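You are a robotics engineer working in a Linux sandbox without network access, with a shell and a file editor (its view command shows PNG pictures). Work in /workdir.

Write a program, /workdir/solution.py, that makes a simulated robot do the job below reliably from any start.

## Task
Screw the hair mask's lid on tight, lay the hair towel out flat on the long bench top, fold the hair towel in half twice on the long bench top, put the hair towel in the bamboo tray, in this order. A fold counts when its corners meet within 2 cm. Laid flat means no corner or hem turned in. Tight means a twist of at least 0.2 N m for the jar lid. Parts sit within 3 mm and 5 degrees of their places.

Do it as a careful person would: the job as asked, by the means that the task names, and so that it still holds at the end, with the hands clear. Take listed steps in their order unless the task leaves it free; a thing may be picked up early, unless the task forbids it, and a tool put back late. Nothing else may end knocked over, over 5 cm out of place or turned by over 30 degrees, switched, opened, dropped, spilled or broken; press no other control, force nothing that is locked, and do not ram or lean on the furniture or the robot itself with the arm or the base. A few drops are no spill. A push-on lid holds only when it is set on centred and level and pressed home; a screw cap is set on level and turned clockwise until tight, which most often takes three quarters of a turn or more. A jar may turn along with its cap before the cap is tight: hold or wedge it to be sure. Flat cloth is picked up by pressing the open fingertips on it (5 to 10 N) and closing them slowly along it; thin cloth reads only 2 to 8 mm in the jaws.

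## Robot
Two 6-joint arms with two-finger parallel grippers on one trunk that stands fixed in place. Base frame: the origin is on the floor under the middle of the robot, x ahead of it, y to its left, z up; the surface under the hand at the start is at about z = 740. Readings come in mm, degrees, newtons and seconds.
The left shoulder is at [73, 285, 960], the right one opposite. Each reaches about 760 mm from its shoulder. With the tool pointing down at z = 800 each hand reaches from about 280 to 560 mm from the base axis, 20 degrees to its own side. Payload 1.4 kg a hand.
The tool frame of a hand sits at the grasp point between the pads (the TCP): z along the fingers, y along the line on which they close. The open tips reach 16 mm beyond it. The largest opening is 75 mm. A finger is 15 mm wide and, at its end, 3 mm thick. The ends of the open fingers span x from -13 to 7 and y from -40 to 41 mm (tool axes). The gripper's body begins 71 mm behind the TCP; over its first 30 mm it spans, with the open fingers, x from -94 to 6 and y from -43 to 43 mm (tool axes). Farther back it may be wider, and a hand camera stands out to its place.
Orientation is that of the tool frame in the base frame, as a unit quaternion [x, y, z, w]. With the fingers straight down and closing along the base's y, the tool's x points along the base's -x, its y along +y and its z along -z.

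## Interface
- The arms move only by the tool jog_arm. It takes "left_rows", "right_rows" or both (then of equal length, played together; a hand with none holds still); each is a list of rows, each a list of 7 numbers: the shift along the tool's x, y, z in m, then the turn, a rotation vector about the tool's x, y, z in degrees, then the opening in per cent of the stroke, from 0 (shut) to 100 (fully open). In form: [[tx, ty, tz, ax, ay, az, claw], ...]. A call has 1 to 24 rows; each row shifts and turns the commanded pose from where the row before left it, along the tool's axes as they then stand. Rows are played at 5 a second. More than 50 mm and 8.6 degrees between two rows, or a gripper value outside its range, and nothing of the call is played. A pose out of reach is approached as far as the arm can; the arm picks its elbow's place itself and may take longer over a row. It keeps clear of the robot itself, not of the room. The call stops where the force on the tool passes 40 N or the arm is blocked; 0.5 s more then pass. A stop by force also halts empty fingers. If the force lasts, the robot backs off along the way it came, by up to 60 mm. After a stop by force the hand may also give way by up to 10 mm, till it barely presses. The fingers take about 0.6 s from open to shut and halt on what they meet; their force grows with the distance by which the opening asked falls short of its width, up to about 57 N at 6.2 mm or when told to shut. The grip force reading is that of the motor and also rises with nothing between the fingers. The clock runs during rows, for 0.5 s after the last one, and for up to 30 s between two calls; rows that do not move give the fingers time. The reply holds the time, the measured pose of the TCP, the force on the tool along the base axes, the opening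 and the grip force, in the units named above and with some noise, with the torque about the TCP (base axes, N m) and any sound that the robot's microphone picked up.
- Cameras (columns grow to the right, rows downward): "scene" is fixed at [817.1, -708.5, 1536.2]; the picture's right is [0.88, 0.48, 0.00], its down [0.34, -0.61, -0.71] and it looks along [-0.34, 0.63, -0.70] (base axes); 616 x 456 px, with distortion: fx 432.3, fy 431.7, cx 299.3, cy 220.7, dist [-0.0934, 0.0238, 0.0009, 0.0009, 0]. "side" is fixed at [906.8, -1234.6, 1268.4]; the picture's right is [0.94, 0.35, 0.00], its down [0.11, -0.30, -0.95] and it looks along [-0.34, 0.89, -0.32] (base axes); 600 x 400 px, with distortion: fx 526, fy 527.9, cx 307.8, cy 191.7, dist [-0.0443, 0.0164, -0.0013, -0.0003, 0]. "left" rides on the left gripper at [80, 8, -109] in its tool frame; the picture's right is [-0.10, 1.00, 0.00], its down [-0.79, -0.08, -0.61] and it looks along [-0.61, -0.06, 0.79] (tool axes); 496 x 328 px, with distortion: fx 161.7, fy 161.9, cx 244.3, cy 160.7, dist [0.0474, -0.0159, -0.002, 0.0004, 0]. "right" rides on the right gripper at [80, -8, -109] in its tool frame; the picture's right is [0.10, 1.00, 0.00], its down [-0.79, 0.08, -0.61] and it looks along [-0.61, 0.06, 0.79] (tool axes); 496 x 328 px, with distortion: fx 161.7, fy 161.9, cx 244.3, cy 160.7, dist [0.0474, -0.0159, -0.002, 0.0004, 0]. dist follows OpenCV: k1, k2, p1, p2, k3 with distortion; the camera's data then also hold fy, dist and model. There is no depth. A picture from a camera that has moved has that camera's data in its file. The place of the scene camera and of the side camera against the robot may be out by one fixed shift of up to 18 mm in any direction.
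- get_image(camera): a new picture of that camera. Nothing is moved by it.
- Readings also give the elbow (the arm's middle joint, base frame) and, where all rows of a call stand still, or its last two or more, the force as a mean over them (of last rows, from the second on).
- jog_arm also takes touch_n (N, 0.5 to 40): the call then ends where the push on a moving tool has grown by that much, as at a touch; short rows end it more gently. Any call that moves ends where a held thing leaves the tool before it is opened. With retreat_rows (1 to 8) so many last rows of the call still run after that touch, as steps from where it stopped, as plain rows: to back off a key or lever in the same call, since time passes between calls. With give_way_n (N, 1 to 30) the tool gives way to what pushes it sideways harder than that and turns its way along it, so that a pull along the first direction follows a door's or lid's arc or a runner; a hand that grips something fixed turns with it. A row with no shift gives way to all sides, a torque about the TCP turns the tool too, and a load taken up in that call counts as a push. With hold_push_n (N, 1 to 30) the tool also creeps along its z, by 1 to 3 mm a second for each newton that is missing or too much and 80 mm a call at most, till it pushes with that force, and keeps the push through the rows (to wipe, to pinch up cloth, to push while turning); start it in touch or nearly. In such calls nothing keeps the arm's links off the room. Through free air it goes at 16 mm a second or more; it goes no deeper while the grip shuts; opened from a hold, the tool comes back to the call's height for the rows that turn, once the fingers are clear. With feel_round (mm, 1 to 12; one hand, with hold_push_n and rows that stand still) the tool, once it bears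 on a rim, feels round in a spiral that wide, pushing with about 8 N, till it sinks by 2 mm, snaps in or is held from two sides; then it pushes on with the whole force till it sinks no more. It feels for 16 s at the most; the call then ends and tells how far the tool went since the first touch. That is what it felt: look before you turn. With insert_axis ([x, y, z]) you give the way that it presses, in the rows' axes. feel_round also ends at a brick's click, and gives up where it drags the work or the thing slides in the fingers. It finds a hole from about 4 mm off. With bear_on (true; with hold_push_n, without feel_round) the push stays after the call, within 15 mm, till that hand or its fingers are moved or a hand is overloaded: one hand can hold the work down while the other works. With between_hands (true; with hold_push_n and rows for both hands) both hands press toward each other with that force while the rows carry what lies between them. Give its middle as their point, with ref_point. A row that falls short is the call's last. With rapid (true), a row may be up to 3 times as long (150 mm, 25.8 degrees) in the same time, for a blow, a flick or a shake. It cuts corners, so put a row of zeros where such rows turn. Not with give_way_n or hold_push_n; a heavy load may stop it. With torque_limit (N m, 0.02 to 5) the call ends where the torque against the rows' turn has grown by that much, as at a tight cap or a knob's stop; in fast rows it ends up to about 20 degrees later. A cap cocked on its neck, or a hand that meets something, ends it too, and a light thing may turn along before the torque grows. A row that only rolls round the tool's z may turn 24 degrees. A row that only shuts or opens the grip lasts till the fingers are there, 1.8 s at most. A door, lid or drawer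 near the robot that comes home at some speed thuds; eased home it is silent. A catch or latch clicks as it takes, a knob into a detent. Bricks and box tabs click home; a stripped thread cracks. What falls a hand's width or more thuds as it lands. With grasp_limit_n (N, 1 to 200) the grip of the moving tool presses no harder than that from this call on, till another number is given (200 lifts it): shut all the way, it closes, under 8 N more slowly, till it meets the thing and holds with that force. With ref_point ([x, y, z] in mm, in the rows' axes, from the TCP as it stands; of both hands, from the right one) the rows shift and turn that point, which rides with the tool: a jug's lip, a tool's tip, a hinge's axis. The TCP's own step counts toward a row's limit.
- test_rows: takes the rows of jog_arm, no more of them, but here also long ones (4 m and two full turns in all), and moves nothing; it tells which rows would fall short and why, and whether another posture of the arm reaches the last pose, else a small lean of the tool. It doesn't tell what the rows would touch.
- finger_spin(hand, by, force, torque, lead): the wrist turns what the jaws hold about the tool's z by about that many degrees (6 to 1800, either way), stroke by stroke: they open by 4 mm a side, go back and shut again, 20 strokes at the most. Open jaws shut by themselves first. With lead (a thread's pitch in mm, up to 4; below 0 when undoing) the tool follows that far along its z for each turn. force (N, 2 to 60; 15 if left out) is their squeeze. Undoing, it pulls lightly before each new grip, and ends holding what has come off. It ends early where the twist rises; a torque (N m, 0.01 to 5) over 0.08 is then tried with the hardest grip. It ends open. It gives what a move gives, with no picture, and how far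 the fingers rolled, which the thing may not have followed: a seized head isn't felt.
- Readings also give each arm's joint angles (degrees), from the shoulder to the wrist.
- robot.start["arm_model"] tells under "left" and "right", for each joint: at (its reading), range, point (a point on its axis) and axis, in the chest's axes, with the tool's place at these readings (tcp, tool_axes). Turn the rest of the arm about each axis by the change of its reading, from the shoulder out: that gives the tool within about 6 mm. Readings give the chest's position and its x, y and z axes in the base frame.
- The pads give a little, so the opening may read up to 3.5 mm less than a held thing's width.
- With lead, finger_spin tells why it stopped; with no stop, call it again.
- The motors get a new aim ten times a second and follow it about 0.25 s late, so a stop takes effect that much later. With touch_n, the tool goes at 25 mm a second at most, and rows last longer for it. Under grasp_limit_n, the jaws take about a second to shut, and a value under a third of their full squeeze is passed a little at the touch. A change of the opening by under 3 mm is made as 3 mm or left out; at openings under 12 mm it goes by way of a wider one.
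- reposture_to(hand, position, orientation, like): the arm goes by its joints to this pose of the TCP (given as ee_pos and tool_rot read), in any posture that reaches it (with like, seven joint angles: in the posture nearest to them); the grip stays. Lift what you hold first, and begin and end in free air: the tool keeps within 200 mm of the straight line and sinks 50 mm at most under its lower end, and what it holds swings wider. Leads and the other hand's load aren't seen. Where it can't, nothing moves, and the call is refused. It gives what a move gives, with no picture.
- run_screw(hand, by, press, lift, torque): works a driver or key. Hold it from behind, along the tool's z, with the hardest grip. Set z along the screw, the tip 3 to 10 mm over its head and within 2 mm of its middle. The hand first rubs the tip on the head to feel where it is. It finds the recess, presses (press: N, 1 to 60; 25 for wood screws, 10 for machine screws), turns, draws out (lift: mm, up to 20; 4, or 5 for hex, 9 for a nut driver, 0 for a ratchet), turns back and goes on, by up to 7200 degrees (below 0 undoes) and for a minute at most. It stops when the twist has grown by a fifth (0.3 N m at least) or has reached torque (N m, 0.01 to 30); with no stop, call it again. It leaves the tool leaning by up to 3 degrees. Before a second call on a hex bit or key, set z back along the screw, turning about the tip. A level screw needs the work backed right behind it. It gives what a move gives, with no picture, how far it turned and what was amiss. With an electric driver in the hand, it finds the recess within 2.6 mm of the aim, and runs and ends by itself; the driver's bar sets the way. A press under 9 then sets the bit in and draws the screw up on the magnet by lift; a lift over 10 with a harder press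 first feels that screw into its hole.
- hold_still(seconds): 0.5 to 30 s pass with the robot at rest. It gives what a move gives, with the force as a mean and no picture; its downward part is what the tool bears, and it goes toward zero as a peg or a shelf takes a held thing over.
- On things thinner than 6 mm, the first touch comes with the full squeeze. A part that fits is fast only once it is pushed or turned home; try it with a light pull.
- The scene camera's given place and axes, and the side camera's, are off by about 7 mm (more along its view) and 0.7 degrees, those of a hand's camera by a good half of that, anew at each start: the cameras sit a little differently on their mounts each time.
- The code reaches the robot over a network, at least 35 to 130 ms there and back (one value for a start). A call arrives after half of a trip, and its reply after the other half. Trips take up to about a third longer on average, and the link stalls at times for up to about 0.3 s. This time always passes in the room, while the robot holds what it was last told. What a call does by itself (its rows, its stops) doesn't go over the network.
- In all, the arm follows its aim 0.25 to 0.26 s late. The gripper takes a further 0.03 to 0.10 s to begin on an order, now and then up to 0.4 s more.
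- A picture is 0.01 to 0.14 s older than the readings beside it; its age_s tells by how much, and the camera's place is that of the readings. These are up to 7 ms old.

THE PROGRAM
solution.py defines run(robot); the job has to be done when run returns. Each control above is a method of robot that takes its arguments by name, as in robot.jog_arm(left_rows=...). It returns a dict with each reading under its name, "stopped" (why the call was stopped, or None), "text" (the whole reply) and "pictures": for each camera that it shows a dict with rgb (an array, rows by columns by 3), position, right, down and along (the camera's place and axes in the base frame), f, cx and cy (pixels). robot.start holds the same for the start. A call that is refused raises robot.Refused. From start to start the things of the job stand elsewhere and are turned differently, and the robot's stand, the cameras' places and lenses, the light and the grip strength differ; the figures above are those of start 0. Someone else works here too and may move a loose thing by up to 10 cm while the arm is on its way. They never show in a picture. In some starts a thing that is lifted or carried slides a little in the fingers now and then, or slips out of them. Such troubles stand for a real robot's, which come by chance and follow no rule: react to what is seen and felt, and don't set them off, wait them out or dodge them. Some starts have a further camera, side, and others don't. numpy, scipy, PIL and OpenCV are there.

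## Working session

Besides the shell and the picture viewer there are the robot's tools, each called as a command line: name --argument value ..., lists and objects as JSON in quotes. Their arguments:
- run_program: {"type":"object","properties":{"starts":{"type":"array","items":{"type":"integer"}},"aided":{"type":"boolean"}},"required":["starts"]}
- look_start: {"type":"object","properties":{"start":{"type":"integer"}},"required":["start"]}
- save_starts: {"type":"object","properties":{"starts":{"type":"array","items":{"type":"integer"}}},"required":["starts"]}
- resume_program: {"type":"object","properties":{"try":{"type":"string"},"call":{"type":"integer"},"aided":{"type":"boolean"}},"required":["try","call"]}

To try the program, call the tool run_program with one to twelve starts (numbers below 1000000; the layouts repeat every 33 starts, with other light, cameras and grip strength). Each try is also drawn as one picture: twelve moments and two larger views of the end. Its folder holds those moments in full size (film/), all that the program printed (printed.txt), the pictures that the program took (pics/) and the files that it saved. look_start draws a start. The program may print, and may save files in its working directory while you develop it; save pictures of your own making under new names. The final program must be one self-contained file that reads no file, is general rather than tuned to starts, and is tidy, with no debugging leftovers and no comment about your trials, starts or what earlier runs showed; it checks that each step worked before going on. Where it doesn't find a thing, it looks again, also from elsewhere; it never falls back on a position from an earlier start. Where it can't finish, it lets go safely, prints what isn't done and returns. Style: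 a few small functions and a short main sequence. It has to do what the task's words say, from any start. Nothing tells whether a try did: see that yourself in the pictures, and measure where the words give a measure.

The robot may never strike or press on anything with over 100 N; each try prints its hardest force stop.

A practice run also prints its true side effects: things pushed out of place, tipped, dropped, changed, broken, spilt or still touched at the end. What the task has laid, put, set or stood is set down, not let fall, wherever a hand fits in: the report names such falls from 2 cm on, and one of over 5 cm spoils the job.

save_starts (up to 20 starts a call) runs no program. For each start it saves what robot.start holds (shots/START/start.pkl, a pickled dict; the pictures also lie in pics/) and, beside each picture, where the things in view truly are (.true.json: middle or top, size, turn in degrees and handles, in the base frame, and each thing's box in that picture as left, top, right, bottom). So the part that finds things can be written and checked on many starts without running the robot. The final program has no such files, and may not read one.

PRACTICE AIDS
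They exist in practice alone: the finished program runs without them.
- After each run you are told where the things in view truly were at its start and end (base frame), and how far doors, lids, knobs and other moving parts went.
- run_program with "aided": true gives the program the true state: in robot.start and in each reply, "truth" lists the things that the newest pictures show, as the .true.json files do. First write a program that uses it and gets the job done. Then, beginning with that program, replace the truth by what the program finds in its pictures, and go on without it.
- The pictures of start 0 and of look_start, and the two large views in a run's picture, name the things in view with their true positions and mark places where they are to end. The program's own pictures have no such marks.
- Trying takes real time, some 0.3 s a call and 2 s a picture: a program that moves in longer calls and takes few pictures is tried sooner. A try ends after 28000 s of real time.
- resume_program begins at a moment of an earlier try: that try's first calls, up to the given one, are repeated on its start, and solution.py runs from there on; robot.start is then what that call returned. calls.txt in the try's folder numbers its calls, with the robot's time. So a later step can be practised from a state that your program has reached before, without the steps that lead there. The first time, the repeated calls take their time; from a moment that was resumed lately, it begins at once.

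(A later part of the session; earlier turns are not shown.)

```bash
cd /workdir; cat dev/src/c_room.py dev/src/d_jar.py
```

```text
# ------------------------------------------------------------------ the room

# Places (x, y to the arm's own side, height) with pitch and roll from which a hand views the bench.
VIEWS = [(300, 310, 215, 0, 0), (430, 330, 200, 3, 0), (400, 430, 170, 0, 75),
         (430, 170, 170, 0, -75), (600, 160, 130, 45, 0), (400, 160, 220, 6, 20),
         (560, 330, 300, 60, -40)]


class Room:
    """The robot and what it has found out about its bench."""

    def __init__(self, robot):
        self.robot, self.body = robot, Body(robot)
        self.cameras = {name: Camera(name, data, getattr(self.body, name, None))
                        for name, data in robot.start['pictures'].items()}
        self.places = {}

    def look(self, name):
        return Picture(self.cameras[name], self.robot.get_image(camera=name)['pictures'][name])

    def tour(self, views):
        """Pictures of both hands from these views, and of the room's cameras."""
        pictures = []
        for x, y, height, pitch, roll in views:
            self.body.move({arm: arm.pose(at([x, y * arm.sign], height), pitch, roll * arm.sign)
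                            for arm in self.body.arms}, speed=240)
            pictures += [self.look(arm.name) for arm in self.body.arms]
        return pictures + [self.look(name) for name, camera in self.cameras.items() if not camera.arm]

    def survey(self):
        """Calibrate the arms and find the things on the bench."""
        pictures = [Picture(self.cameras[name], data) for name, data in self.robot.start['pictures'].items()]
        pictures += self.tour(VIEWS)
        self.bench = calibrate([p for p in pictures if p.camera.arm], find_bench(pictures))
        self.body.update(self.body.reply)
        for arm in self.body.arms:
            arm.aim = arm.aim + arm.offset
        for camera in self.cameras.values():
            camera.adapt(pictures, self.bench)
        self.take_stock(pictures)

    def take_stock(self, pictures):
        self.tray = find_tray(pictures, self.bench)
        self.board = find_board(pictures, self.bench, self.tray)
        self.heap = find_heap(pictures, self.bench)
        for thing in JAR, LID:
            self.places[thing] = thing.search(pictures, self.bench.centre, 780, self.is_open)

    def look_round(self):
        pictures = self.tour(VIEWS[1::2])
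        self.find_tray(pictures)
        self.heap = find_heap(pictures, self.bench)

    def find_tray(self, pictures):
        tray = find_tray(pictures, self.bench)
        log('tray',None if tray is None else (tray.centre[:2],tray.yaw),'was',self.tray.centre[:2],self.tray.yaw)
        self.tray = tray or self.tray

    def is_open(self, points):
        return (self.bench.outside(points) < 0) & (self.tray.outside(points) > 0)

    def support(self, point, radius):
        """The height at which a round thing rests there: on the board, partly on it, or off it."""
        return BOARD_HEIGHT * np.clip(0.6 - self.board.outside(point) / radius * 0.6, 0, 1)

    def clearance(self, points, but=None):
        """The distance from these points to the nearest thing that stands on the bench."""
        things = [Shape(place, radius=thing.width / 2) for thing, place in self.places.items() if thing is not but]
        return np.min([shape.outside(points) for shape in things + [self.tray, self.heap]], 0)

    def free_spot(self, arm, wish, thing, room=75, least_x=230):
        """The clear, flat spot nearest to the wish where this hand can stand upright."""
        points = grid(arm.base, 420, 10).reshape(-1, 3)
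        free = np.min([self.clearance(points, thing), self.board.outside(points) + 10,
                       20 - self.bench.outside(points)], 0)
        reach = abs(norm(points[:, :2] - arm.base[:2]) - 355)
        cost = norm(points - at(wish, 0)) + 20 * np.maximum(room - free, 0) + 1e4 * ((reach > 50) | (points[:, 0] < least_x))
        return points[cost.argmin()]


def parked(arm):
    return arm.pose(at([370, 450 * arm.sign], 220), 30)


def find_heap(pictures, bench):
    points = grid(bench.centre, 780, 5, 10)
    blue = blend(pictures, points, like(TOWEL_TINT)) * (bench.outside(points) < 0) > 0
    count, labels, stats, _ = cv2.connectedComponentsWithStats(blue.astype(np.uint8))
    inside = points[labels == 1 + stats[1:, cv2.CC_STAT_AREA].argmax()]
    centre, size, yaw = cv2.minAreaRect(inside[:, :2].astype(np.float32))
    return Shape(centre, yaw, size)


# ------------------------------------------------------------------- the jar

HOVER = 95.0
GRIP_HEIGHTS = {JAR: 16.0, LID: 2.5}
CARRY = 28.0
SEATED = 50.5
LID_GRIP = 51.0
HOLD_HEIGHT = 170.0
TIGHT = 0.55


def holds(arm, thing):
    return -3 < arm.gap - thing.width < 2


def round_grasp(room, arm, thing):
    """The tool's axes and the fingertips' height that suit a round thing where it stands."""
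    foot, choices = room.places[thing], []
    for turned in range(-100, 101, 10):
        yaw = bearing(foot - arm.base) + turned
        fingers = Shape(foot, yaw).point([[[x, side * y] for x in (-8, 12) for y in (28, 44)] for side in (-1, 1)])
        under = BOARD_HEIGHT * (room.board.outside(fingers).min(1) < 3)
        height = max(under.max() + 2, room.support(foot, thing.width / 2) * (thing is JAR) + GRIP_HEIGHTS[thing])
        try:
            tool = arm.pose(at(foot, height), yaw=yaw, lift=70)[1]
        except Trouble:
            continue
        cost = (abs(turned) / 30 + tilt_of(tool) + max(0, 20 - room.clearance(fingers, thing).min())
                + (thing is LID) * (2 * np.ptp(under) + under.max()))
        choices.append((cost, tool, height))
    for _, tool, height in sorted(choices, key=lambda choice: choice[0]):
        if foot[0] > 340 or all(room.body.allows(arm, at(foot - [6, 0, 0], up), tool) for up in (height, 50, HOVER)):
            return tool, height
    raise Trouble('the %s is out of reach' % thing.name)


def sight(room, picture, thing):
    """Where the picture shows the thing, near its last place, or None."""
    rough = thing.search([picture], room.places[thing], 140, room.is_open)
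    return None if rough is None else thing.measure(picture, at(rough, room.support(rough, thing.width / 2)))


def pick_up(room, arm, thing):
    """Hover till the thing shows right under the hand, grip it and lift it a little.

    Returns the height of the fingertips over the thing's foot.
    """
    body = room.body
    for _ in range(10):
        tool, height = round_grasp(room, arm, thing)
        arm.grip = 75
        body.move({arm: arm.pose(at(room.places[thing], HOVER), tilt_of(tool), yaw=yaw_of(tool))})
        seen = sight(room, room.look(arm.name), thing)
        log('seen',thing.name,seen,ERR(thing,seen),'height %.0f'%height,'tilt %.0f'%tilt_of(tool))
        if seen is None:
            room.take_stock(room.tour(VIEWS))
            continue
        moved, room.places[thing] = norm(flat(seen - room.places[thing])), seen
        if moved > 4:
            continue
        if body.move({arm: [(at(seen, height + 70), tool), (at(seen, height), tool)]}, speed=120):
            body.settle([arm])
            body.set_grip({arm: 0}, 5)
            REL('gripped',arm,thing)
            body.move({arm: (at(seen, height + CARRY), tool)}, speed=100)
            if holds(arm, thing):
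                return height - (seen[2] - BENCH_Z)
            body.move({arm: (at(seen, height), tool)})
        body.set_grip({arm: 75}, 3)
        body.move({arm: (at(seen, height + 70), tool)})
    raise Trouble('the %s could not be picked up' % thing.name)


def upright(arm, point, height, roll=0):
    return at(point, height), arm.posed(at(point, height), 0, 0, roll)


def carried(arm, point, height):
    """The pose over the point that faces outward and keeps what is held as level as it is."""
    return arm.pose(at(point, height), tilt_of(arm.goal()[1]))


def let_go(body, arm, point, height):
    """Lower what is held till it rests, and open the fingers."""
    body.move({arm: (at(point, height - 1), None)}, speed=60)
    body.press([arm], 2)
    body.set_grip({arm: 75}, 4)


def set_down(room, arm, thing, spot, height):
    start, end = (flat(point - arm.base) for point in (arm.tip, spot))
    between = arm.base + unit(start + end) * (norm(start) + norm(end)) / 2
    room.body.move({arm: [carried(arm, point, height + CARRY) for point in (between, spot)]},
                   speed=150, smooth=True)
    let_go(room.body, arm, spot, height)
    room.places[thing] = spot
    REL('set',arm,thing)
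    room.body.move({arm: upright(arm, spot, HOVER)})


def lay_lid_on(room, arm, height):
    """Steer the held lid by the hand's camera, lay it on the jar and let go. Returns the hand's place."""
    body, aim = room.body, room.places[JAR]
    body.move({arm: (arm.goal()[0] + (HOVER - CARRY) * UP, None)})
    for _ in range(8):
        beyond = 45 * unit(flat(aim - arm.base))
        body.move({arm: carried(arm, aim + beyond, HOVER + height)}, speed=150)
        body.settle([arm], 1.0)
        picture = room.look(arm.name)
        jar, lid = sight(room, picture, JAR), LID.measure(picture, arm.tip - height * UP)
        log('lay: jar',jar,ERR(JAR,jar),'lid',None if lid is None else lid-arm.tip,ERR(LID,lid))
        if jar is None:
            raise Trouble('the jar is not where it was set down')
        room.places[JAR] = jar
        miss = flat(jar + beyond - (arm.tip if lid is None else lid))
        aim = aim + miss
        if norm(miss) < 2.5:
            break
    body.move({arm: [carried(arm, aim, HOVER + height), carried(arm, aim, JAR.height + 8 + height)]}, speed=100)
    body.settle([arm], 1.0)
    LJ('over',arm)
    let_go(body, arm, aim, SEATED + height)
    LJ('laid',arm)
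    return aim


def align(body, arm, place):
    """Close the jaws on jar and lid together from several sides, till the lid drops onto the neck."""
    for roll in 0, 90, 45, 0:
        body.move({arm: upright(arm, place, 32, roll)}, speed=80)
        body.settle([arm])
        body.set_grip({arm: 50}, 6)
        body.set_grip({arm: 75}, 3)
        LJ('clamp',arm)


def grip_lid(body, arm, place, height, roll):
    """Go round the lid with open jaws and grip it anew. True if the lid is between them."""
    body.set_grip({arm: 75}, 3)
    body.move({arm: upright(arm, place, height, roll)}, speed=80)
    body.settle([arm])
    body.set_grip({arm: 0}, 4)
    LJ('regrip',arm,(body.left.gap,body.left.tip))
    return holds(arm, LID)


def thread_on(body, arm, place):
    """Turn the lid back till it lies level on the neck, then onto the thread. True if it is held."""
    if not grip_lid(body, arm, place, LID_GRIP + 1, 0):
        return False
    LJ('grip',arm)
    body.press([arm], 12)
    body.move({arm: upright(arm, place, LID_GRIP + 1, 95)}, push=5)
    for height, roll in (LID_GRIP, 95), (LID_GRIP - 1, 10):
        body.press([arm], 12)
        body.move({arm: upright(arm, place, LID_GRIP, -100)}, push=12)
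        body.press([arm], 0)
        LJ('turned',arm)
        if not grip_lid(body, arm, place, height, roll):
            return False
    return True


def meeting_place(room, holder, turner):
    """Where one hand can hold the jar from the side while the other turns the lid from above."""
    def leeway(point):
        poses = {holder: (point, holder.posed(point, 90)), turner: upright(turner, point, HOLD_HEIGHT + 38)}
        return min(-25 - room.bench.outside(point),
                   *(arm.leeway(inverse(arm.base, *pose)) for arm, pose in poses.items()))

    wish = at([370, -150], HOLD_HEIGHT)
    points = grid(wish, 100, 10, HOLD_HEIGHT).reshape(-1, 3)
    return max(points, key=lambda point: min(leeway(point), 5) - norm(point - wish) / 40)


def twist_home(body, turner, holder):
    """Turn the lid in strokes till the twist shows that it is tight. True if it got so."""
    place, apart = turner.goal()[0], turner.tip - holder.tip - 1.5 * UP
    for _ in range(8):
        height = place[2] - BENCH_Z
        free = body.move({turner: upright(turner, place, height, -90)}, spin=20, torque_limit=0.3)
        LJ('stroke %s'%free,turner,body.left.torque*10)
        roll, tight = turner.q[5], False
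        while not (free or tight) and roll > -108:
            roll -= 3
            body.move({turner: upright(turner, place, height, roll)}, spin=10)
            LJ('more %.0f'%roll,turner,body.left.torque*10)
            tight = abs(turner.torque[2]) > TIGHT
        body.move({turner: upright(turner, place, height, turner.q[5] + 2 * tight)})
        if tight:
            return True
        body.set_grip({turner: 75}, 3)
        body.settle([holder])
        place = holder.tip + apart
        if not any(grip_lid(body, turner, place, place[2] - BENCH_Z - lower, 10) for lower in (0, 5, 10)):
            raise Trouble('the lid cannot be gripped again')
    return False


def tighten(room, turner, spot):
    """Lift the jar by its lid, hold it with the other hand and turn the lid tight.

    Returns False if the lid came up alone; it is still in the hand then.
    """
    body, holder = room.body, room.body.other(turner)
    point = meeting_place(room, holder, turner)
    level = holder.pose(point, 90)[1]
    before = holder.pose(point - 80 * level[:, 2], 90)
    waiting = holder.pose(at([point[0] - 10, point[1] + 270 * holder.sign], 200), 60)
    body.move({holder: holder.pose(at([390, 300 * holder.sign], 220), 45)})
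    body.move({turner: [upright(turner, spot, 80, 10), upright(turner, point, HOLD_HEIGHT + 36, 10)],
               holder: [waiting, before]}, speed=150)
    body.settle([turner])
    LJ('up',turner)
    if not holds(turner, LID):
        raise Trouble('the lid slipped out of the hand')
    body.move({holder: (point + 8 * level[:, 2], level)}, speed=100)
    body.settle([holder])
    body.set_grip({holder: 0}, 5)
    held = holder.gap > 45
    log('holder',holder.gap,holder.tip-holder.goal()[0])
    tight = held and twist_home(body, turner, holder)
    body.set_grip({holder: 75}, 3)
    body.move({holder: [before, waiting]})
    body.move({holder: parked(holder), turner: upright(turner, spot, HOVER)})
    if held and not tight:
        set_down(room, turner, JAR, spot, LID_GRIP - 2)
        raise Trouble('the lid does not get tight')
    return tight


def close_jar(room):
    """Stand the jar on a free spot, screw the lid on tight and put the jar out of the way."""
    body, arm = room.body, room.body.right
    body.move({body.left: parked(body.left), arm: arm.pose(at([400, -300], 170))})
    spot = room.free_spot(arm, [380, -130], JAR, 100, 300)
    set_down(room, arm, JAR, spot, pick_up(room, arm, JAR))
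    height = pick_up(room, arm, LID)
    if room.board.outside(room.places[LID]) < LID.width / 2 + 5:
        set_down(room, arm, LID, room.free_spot(arm, room.places[LID], LID, 95), height + 2)
        height = pick_up(room, arm, LID)
    for _ in range(3):
        place = lay_lid_on(room, arm, height)
        align(body, arm, place)
        if not thread_on(body, arm, place):
            body.set_grip({arm: 75}, 3)
            body.move({arm: upright(arm, place, HOVER + 30)})
            raise Trouble('the lid fell off the jar')
        if tighten(room, arm, at(place, 0)):
            del room.places[LID]
            set_down(room, arm, JAR, room.free_spot(arm, [180, -600], JAR, 55), LID_GRIP - 2)
            return
        height = GRIP_HEIGHTS[LID]
    raise Trouble('the lid does not take to the thread')
```

```bash
cd /workdir; cat dev/src/e_towel.py
```

```text
# ----------------------------------------------------------------- the towel

WIDTH, LENGTH = 262.0, 436.0
HELD = WIDTH / 2 - 9
JAWS = 44.0


def find_site(room):
    """Where the towel can lie flat with its corners in reach: x of the shape points away."""
    centres, best = grid([450, 0], 420, 7)[35:85].reshape(-1, 3), (np.inf, None)
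    things = (room.tray.outline(12)[0], 22), (room.board.outline(12)[0], 12), (room.places[JAR][None], 90)
    for yaw in range(-30, 61, 5):
        towel = Shape([0, 0], yaw, (WIDTH, LENGTH))
        margins = [towel.outside(points - centres[:, None]).min(1) - gap for points, gap in things]
        margins.append(-25 - room.bench.outside(centres[:, None] + towel.outline(4)[0]).max(1))
        cost = abs(yaw) / 3 + sum(12 * np.maximum(-margin, 0) + np.maximum(20 - margin, 0) for margin in margins)
        for arm in room.body.arms:
            near, far, wrist = ((centres + towel.point([x, 180 * arm.sign]) - arm.base)[:, :2]
                                for x in (-HELD, HELD, HELD - 170))
            cost += np.maximum(norm(far) - 520, 0) / 2 + 10 * np.maximum(norm(wrist) - 485, 0)
            cost += 4 * np.maximum(220 - near[:, 0], 0) + 4 * np.maximum(295 - norm(near), 0) + norm(wrist) / 50
        if cost.min() < best[0]:
            best = cost.min(), Shape(centres[cost.argmin()], yaw, (WIDTH, LENGTH))
    return best[1]


def cloth(picture, points):
    """A vote that is 1 on the towel and -1 off it."""
    return np.clip((TOWEL_TINT / 2 - 0.01 - picture.tints(points)) / 0.06, -1, 1)


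class Patch:
    """The towel as pictures show it from above, within a square."""

    def __init__(self, room, pictures, centre, half, height=5.0):
        self.grid = grid(centre, half, 2, height)
        self.votes = blend(pictures, self.grid, cloth, 0.002)
        blue = ((self.votes > 0) & (room.bench.outside(self.grid) < 0)).astype(np.uint8)
        blue = cv2.morphologyEx(blue, cv2.MORPH_OPEN, np.ones((2, 2), np.uint8))
        blue[:-1, :-1] = blue[1:, 1:]
        _, labels, stats, _ = cv2.connectedComponentsWithStats(blue)
        large = np.flatnonzero(stats[1:, cv2.CC_STAT_AREA] > 100) + 1
        self.mask = np.isin(labels, large)
        self.points = self.grid[self.mask]

    def tip(self, direction):
        """The point that sticks out farthest in this direction."""
        return self.points[(self.points @ direction).argmax()]

    def around(self, point, radius):
        return self.points[norm(self.points - point) < radius]

    def footing(self, yaw, direction):
        """The farthest place in this direction where open jaws across the yaw both stand on cloth."""
        jaws = Shape([0, 0], yaw, (18, JAWS + 10)).outside(grid([0, 0], 36, 2)) < 0
        places = self.grid[cv2.filter2D(self.mask * 1.0, -1, jaws / jaws.sum()) > 0.97]
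        if not len(places):
            raise Trouble('the towel is not where it was laid')
        return places[(places @ direction).argmax()]


def view(arm, point, height=130.0):
    """The pose from which the hand's camera has this point in the middle of its free view."""
    for pitch in range(0, 66, 3):
        back, _, up = turn(1, -pitch) @ [-83, 0, 125]
        ahead = back + (height + up) * np.tan(np.radians(pitch + 12))
        tip = at(point - ahead * unit(flat(point - arm.base)), height)
        if arm.reaches(tip, arm.posed(tip, pitch)):
            break
    return arm.pose(tip, pitch)


def find_end(room, arm, guess, direction):
    """A place for a pinch just inside the towel's farthest tip in this direction, or None."""
    for _ in range(5):
        arm.grip = 56
        room.body.move({arm: view(arm, guess)})
        patch = Patch(room, [room.look(arm.name)], guess, 200)
        if not len(patch.points):
            return None
        tip = patch.tip(direction)
        last, guess = guess, patch.around(tip, 50).mean(0)
        log('end',arm.name,tip[:2],guess[:2],NEAR(tip))
        if norm(flat(guess - last)) < 20:
            return guess
    return None


def least_tilt(arm, point, yaw, drift=0):
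    """How far the hand must tilt to come down on the point, and drift from it, with its jaws across the yaw."""
    places = at(point, 0), at(point, 45), at(point + drift, 0)
    return next((tilt for tilt in range(46) if all(arm.reaches(p, leaning(yaw, tilt)) for p in places)), np.inf)


def level_jaws(arm, point, yaw, drift=0):
    """The tool's axes for a pinch, with the jaws as nearly across the yaw as the arm allows."""
    for turned in sorted(range(-90, 91, 10), key=abs):
        tilt = least_tilt(arm, point, yaw + turned, drift)
        if tilt < np.inf:
            return leaning(yaw + turned, tilt)
    raise Trouble('the %s hand cannot reach the towel' % arm.name)


def pinch(body, places, opening, push=7.0):
    """Press the open fingertips on the cloth and close them along it. True if all hands hold it.

    Each hand has a (point, yaw, drift): the drift is its own way while it closes.
    """
    tools = {arm: level_jaws(arm, *place) for arm, place in places.items()}

    def poses(height, share=0):
        return {arm: (at(point + share * drift, height + 8 * np.sin(np.radians(tilt_of(tools[arm])))), tools[arm])
                for arm, (point, _, drift) in places.items()}

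    for arm in places:
        arm.grip = opening
    body.move({arm: [poses(height)[arm] for height in (40, 14)] for arm in places}, speed=130)
    body.settle(places, 2.5)
    body.move(poses(4), speed=25, push=push)
    HOOK(places)
    body.move(poses(4, 1), push=push, opening=0, rows=8)
    body.press(places, push)
    log('pinch',[(a.name,a.gap,round(tilt_of(a.tool))) for a in places])
    return all(map(has_cloth, places))


def has_cloth(arm):
    return arm.grip == 0 and arm.gap > 1.5


def carry(body, routes, speed=120):
    """Move hands that hold the towel, and make sure that they still do."""
    if not body.move(routes, speed, smooth=True):
        raise Trouble('a hand met something')
    if not all(map(has_cloth, routes)):
        raise Trouble('the towel slipped out of the fingers')


def release(body, drifts, opening):
    """Open the fingers while they press lightly, which spreads the pinched cloth, and rise."""
    body.press(drifts, 3)
    body.move({arm: arm.shifted(drift) for arm, drift in drifts.items()}, push=3, opening=opening, rows=6)
    body.move({arm: arm.shifted(55 * UP) for arm in drifts}, speed=140)


def grab_end(room, arm, guess, direction):
    """Pinch the towel at its farthest tip in this direction. Returns the place."""
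    for attempt in range(3):
        guess = find_end(room, arm, guess, direction)
        if guess is None:
            break
        point = guess - 8 * attempt * direction
        if pinch(room.body, {arm: (point, bearing(point - arm.base), np.zeros(3))}, 52 + 8 * attempt):
            return point
        release(room.body, {arm: np.zeros(3)}, 52)
    raise Trouble('the towel could not be pinched')


def lay_tail(room, arm, site):
    """Let the towel hang from one hand, then draw it down so that its lowest corner trails.

    Returns the tip of that corner, as the other hand sees it.
    """
    body, other = room.body, room.body.other(arm)
    x = site.centre[0] - 20
    y = arm.sign * max(arm.sign * site.centre[1] - 160, 300 - np.sqrt(650 ** 2 - (x - 60) ** 2))
    start = arm.goal()[0]
    rise = [arm.pose(at(start, 200), 25), arm.pose(at((start + at([x, y], 0)) / 2, 470), 70)]
    carry(body, {arm: rise + [arm.pose(at([x, y], 530), 75)]}, 240)
    TW('hang')
    body.move({arm: [arm.pose(at([x, y + arm.sign * along], height), pitch)
                     for along, height, pitch in ((40, 480, 65), (280, 250, 40), (520, 65, 15))]}, smooth=True)
    TW('tail')
    middle = at([x, y + 80 * arm.sign], 0)
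    body.move({other: view(other, middle, 220)})
    return Patch(room, [room.look(other.name)], middle, 300).tip(heading(90 * other.sign))


def facing(arm, point, yaw, tilt=0):
    """The hand with its jaws across this yaw; near the bench both fingertips are at one height."""
    if point[2] < BENCH_Z + 60:
        return arm.pose(point, tilt, yaw=yaw)
    return arm.pose(point, tilt, np.clip(wrap(yaw - bearing(point - arm.base)), -100, 100))


def both(body, site, half, *stops):
    """Routes for hands that hold a line 2 * half long across the site: stops are (x, height, tilt)."""
    return {arm: [facing(arm, at(site.point([x, half * arm.sign]), height), site.yaw, tilt)
                  for x, height, tilt in stops] for arm in body.arms}


def stretch(body, site, stop):
    """Lift the cloth and draw the hands apart till it is taut. Returns half their distance."""
    half = norm(flat(body.left.tip - body.right.tip)) / 2 - 10
    carry(body, {arm: [arm.shifted(40 * UP)] + route for arm, route in both(body, site, half, stop).items()}, 200)
    while half < 260:
        half += 12
        body.move(both(body, site, half, stop), speed=60)
        taut = norm(body.left.tip - body.right.tip) / 2
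        log('   stretch',half,taut,[a.gap for a in body.arms])
        if half - taut > 10:
            break
    return taut


def hold_diagonal(room, site):
    """Get two opposite corners into the hands: the lowest point of a hanging towel is a corner."""
    body = room.body
    way = unit(flat(body.left.base - room.heap.centre))
    tip = room.heap.centre + 120 * way
    for hanging in range(5):
        holder = min(body.arms, key=lambda arm: norm(tip - arm.base))
        taker = body.other(holder)
        body.move({taker: parked(taker)})
        grab_end(room, holder, tip - 30 * way, way)
        tip, way = lay_tail(room, holder, site), heading(90 * taker.sign)
        log('tip',tip[:2],NEAR(tip),'apart %.0f'%norm(flat(tip - holder.tip)))
        if hanging and norm(flat(tip - holder.tip)) > 400:
            grab_end(room, taker, tip - 30 * way, way)
            return
        body.set_grip({holder: 56}, 3)
        body.move({holder: holder.shifted(80 * UP)})
    raise Trouble('the towel does not hang open')


def lay_flaps(body, site):
    """Stretch the diagonal and lay it down, with the two other corners trailing outward."""
    half = stretch(body, site, (100, 290, 35))
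    TW('diagonal')
    body.move(both(body, site, half, (140, 215, 30), (-10, 80, 15), (-108, 14, 5)), smooth=True, speed=160)
    release(body, {arm: np.zeros(3) for arm in body.arms}, 52)
    TW('flaps')


def hem_signs(picture, points):
    """Where a hem shows that runs along the second index: as an outline, or as a thin shadow."""
    def beside(plane, steps):
        return np.roll(plane, steps, 0), np.roll(plane, -steps, 0)

    rgb = picture.colours(picture.pixels(points))
    on, light = (cv2.blur(np.nan_to_num(plane).astype(np.float32), (15, 1))
                 for plane in (cloth(picture, points), np.log(rgb.sum(-1) + 10)))
    inner, outer = beside(on, 4)
    shadow = (np.minimum(*beside(light, 3)) - light) / 0.03 - 0.4
    return np.clip(np.where(outer > 0.5, shadow, -outer), 0, 1) * (inner > 0.5)


def find_hem(pictures, site, side):
    """The long hem that lies on top and faces this side (1 is far), and how much of it shows."""
    lattice, best = grid([0, 0], 330, 2)[70:-70, :, :2] * [side, 1], (-1, None)
    for turned in range(-44, 45, 4):
        points = Shape(site.centre, site.yaw + turned, height=6).point(lattice)
        signs = np.max([hem_signs(picture, points) for picture in pictures], 0)
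        near = cv2.blur(cv2.dilate(signs, np.ones((9, 1))), (1, 5))
        score = cv2.blur(near, (int(LENGTH / 2), 1), borderType=cv2.BORDER_CONSTANT)
        if score.max() > best[0]:
            best = score.max(), Shape(points.reshape(-1, 3)[score.argmax()], site.yaw + turned)
    return best


def lay_edge(body, site, side):
    """Brush the hanging towel's free edge onto the bench and draw the held edge to this side."""
    half = stretch(body, site, (-150 * side, 300, 5))
    TW('edge')
    stops = (-150, 262, 5), (-140, 225, 5), (-45, 125, 5), (65, 40, 5), (HELD, 9, 5)
    body.move(both(body, site, half, *[(side * x, height, tilt) for x, height, tilt in stops]), smooth=True, speed=160)
    TW('laid')
    release(body, {arm: site.axes[:, 1] * arm.sign * 22 for arm in body.arms}, 44)
    TW('released')


def boxed(points, yaw):
    """The smallest rectangle round the points, with its yaw as near to this one as can be."""
    centre, size, turned = cv2.minAreaRect(points[:, :2].astype(np.float32))
    quarters = round((yaw - turned) / 90)
    return Shape(centre, turned + 90 * quarters, size[::-1] if quarters % 2 else size)


def outline(room, pictures, expected):
    """The rectangle that the towel fills, and the depth of the deepest dent in it."""
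    patch = Patch(room, pictures, expected.centre, expected.size[1] / 2 + 160)
    if not len(patch.points):
        raise Trouble('the towel is not where it was laid')
    box = boxed(patch.points, expected.yaw)
    missing = cv2.distanceTransform(1 - patch.mask.astype(np.uint8), cv2.DIST_L2, 5) * 2
    return box, missing[box.outside(patch.grid) < 0].max()


def bluntness(room, picture, box, key):
    """How much of the tip is missing at the corner key = (far or near, left or right)."""
    patch = Patch(room, [picture], box.point(key * box.size / 2), 160, 4)
    if not len(patch.points):
        return np.inf
    near = patch.around(patch.tip(box.axes @ key), 100)
    square = boxed(near, box.yaw)
    return norm((near - square.point(key * (square.size + 2) / 2))[:, :2]).min()


class Sheet:
    """The towel as it lies, seen from above each of its corners."""

    def __init__(self, room, expected, first=1):
        body, pictures = room.body, {}
        for side in first, -first:
            body.move({arm: view(arm, expected.point([side, arm.sign] * expected.size / 2 * [0.65, 0.8]), 170)
                       for arm in body.arms})
            pictures.update({(side, arm.sign): room.look(arm.name) for arm in body.arms})
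        self.pictures = list(pictures.values())
        self.box, dent = outline(room, self.pictures, expected)
        blunt = max(bluntness(room, picture, self.box, key) for key, picture in pictures.items())
        self.flat = dent < 19 and blunt < 10 and all(self.box.size > [WIDTH - 8, LENGTH - 18])
        log('sheet',self.flat,self.box.centre[:2],'%.1f'%self.box.yaw,self.box.size,'dent %.0f blunt %.0f'%(dent,blunt)); TW('   ')


def hem_ends(room, hem, side):
    """For each hand, the place for a pinch at its end of the hem, as seen from right above."""
    body, frame = room.body, hem.axes * [side, 1]
    places = {arm: hem.centre + frame @ [-9, (LENGTH / 2 - 27) * arm.sign] for arm in body.arms}
    for _ in range(3):
        body.move({arm: view(arm, places[arm], 120) for arm in body.arms})
        last, places = places, {
            arm: Patch(room, [room.look(arm.name)], places[arm], 130).footing(hem.yaw, frame @ [0.7, arm.sign])
            for arm in body.arms}
        for arm in body.arms: log('hem end',arm.name,places[arm][:2],NEAR(places[arm]))
        if max(norm(flat(places[arm] - last[arm])) for arm in body.arms) < 25:
            break
    return places


def inward(arm, hem):
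    """The way a hand goes while it closes, so that its inner finger stands still."""
    return -JAWS / 2 * arm.sign * hem.axes[:, 1]


def take_hem(room, hem, side):
    """Grip both ends of a long hem. True if both hands hold."""
    places = hem_ends(room, hem, side)
    return pinch(room.body, {arm: (place, hem.yaw, inward(arm, hem)) for arm, place in places.items()}, JAWS)


def lay_flat(room, site):
    """Open the towel, then lift it by its top hem and lay it out, from either side in turn, till it is flat."""
    body = room.body
    hold_diagonal(room, site)
    lay_flaps(body, site)
    for side in (1, -1) * 3:
        sheet = Sheet(room, site, -side)
        if sheet.flat:
            return sheet.box
        score, hem = find_hem(sheet.pictures, site, side)
        log('hem %.2f'%score,hem.yaw-site.yaw)
        if score < 0.6:
            break
        if take_hem(room, hem, side):
            lay_edge(body, site, side)
        else:
            release(body, {arm: -inward(arm, hem) for arm in body.arms}, JAWS)
    raise Trouble('the towel does not come to lie flat')
```

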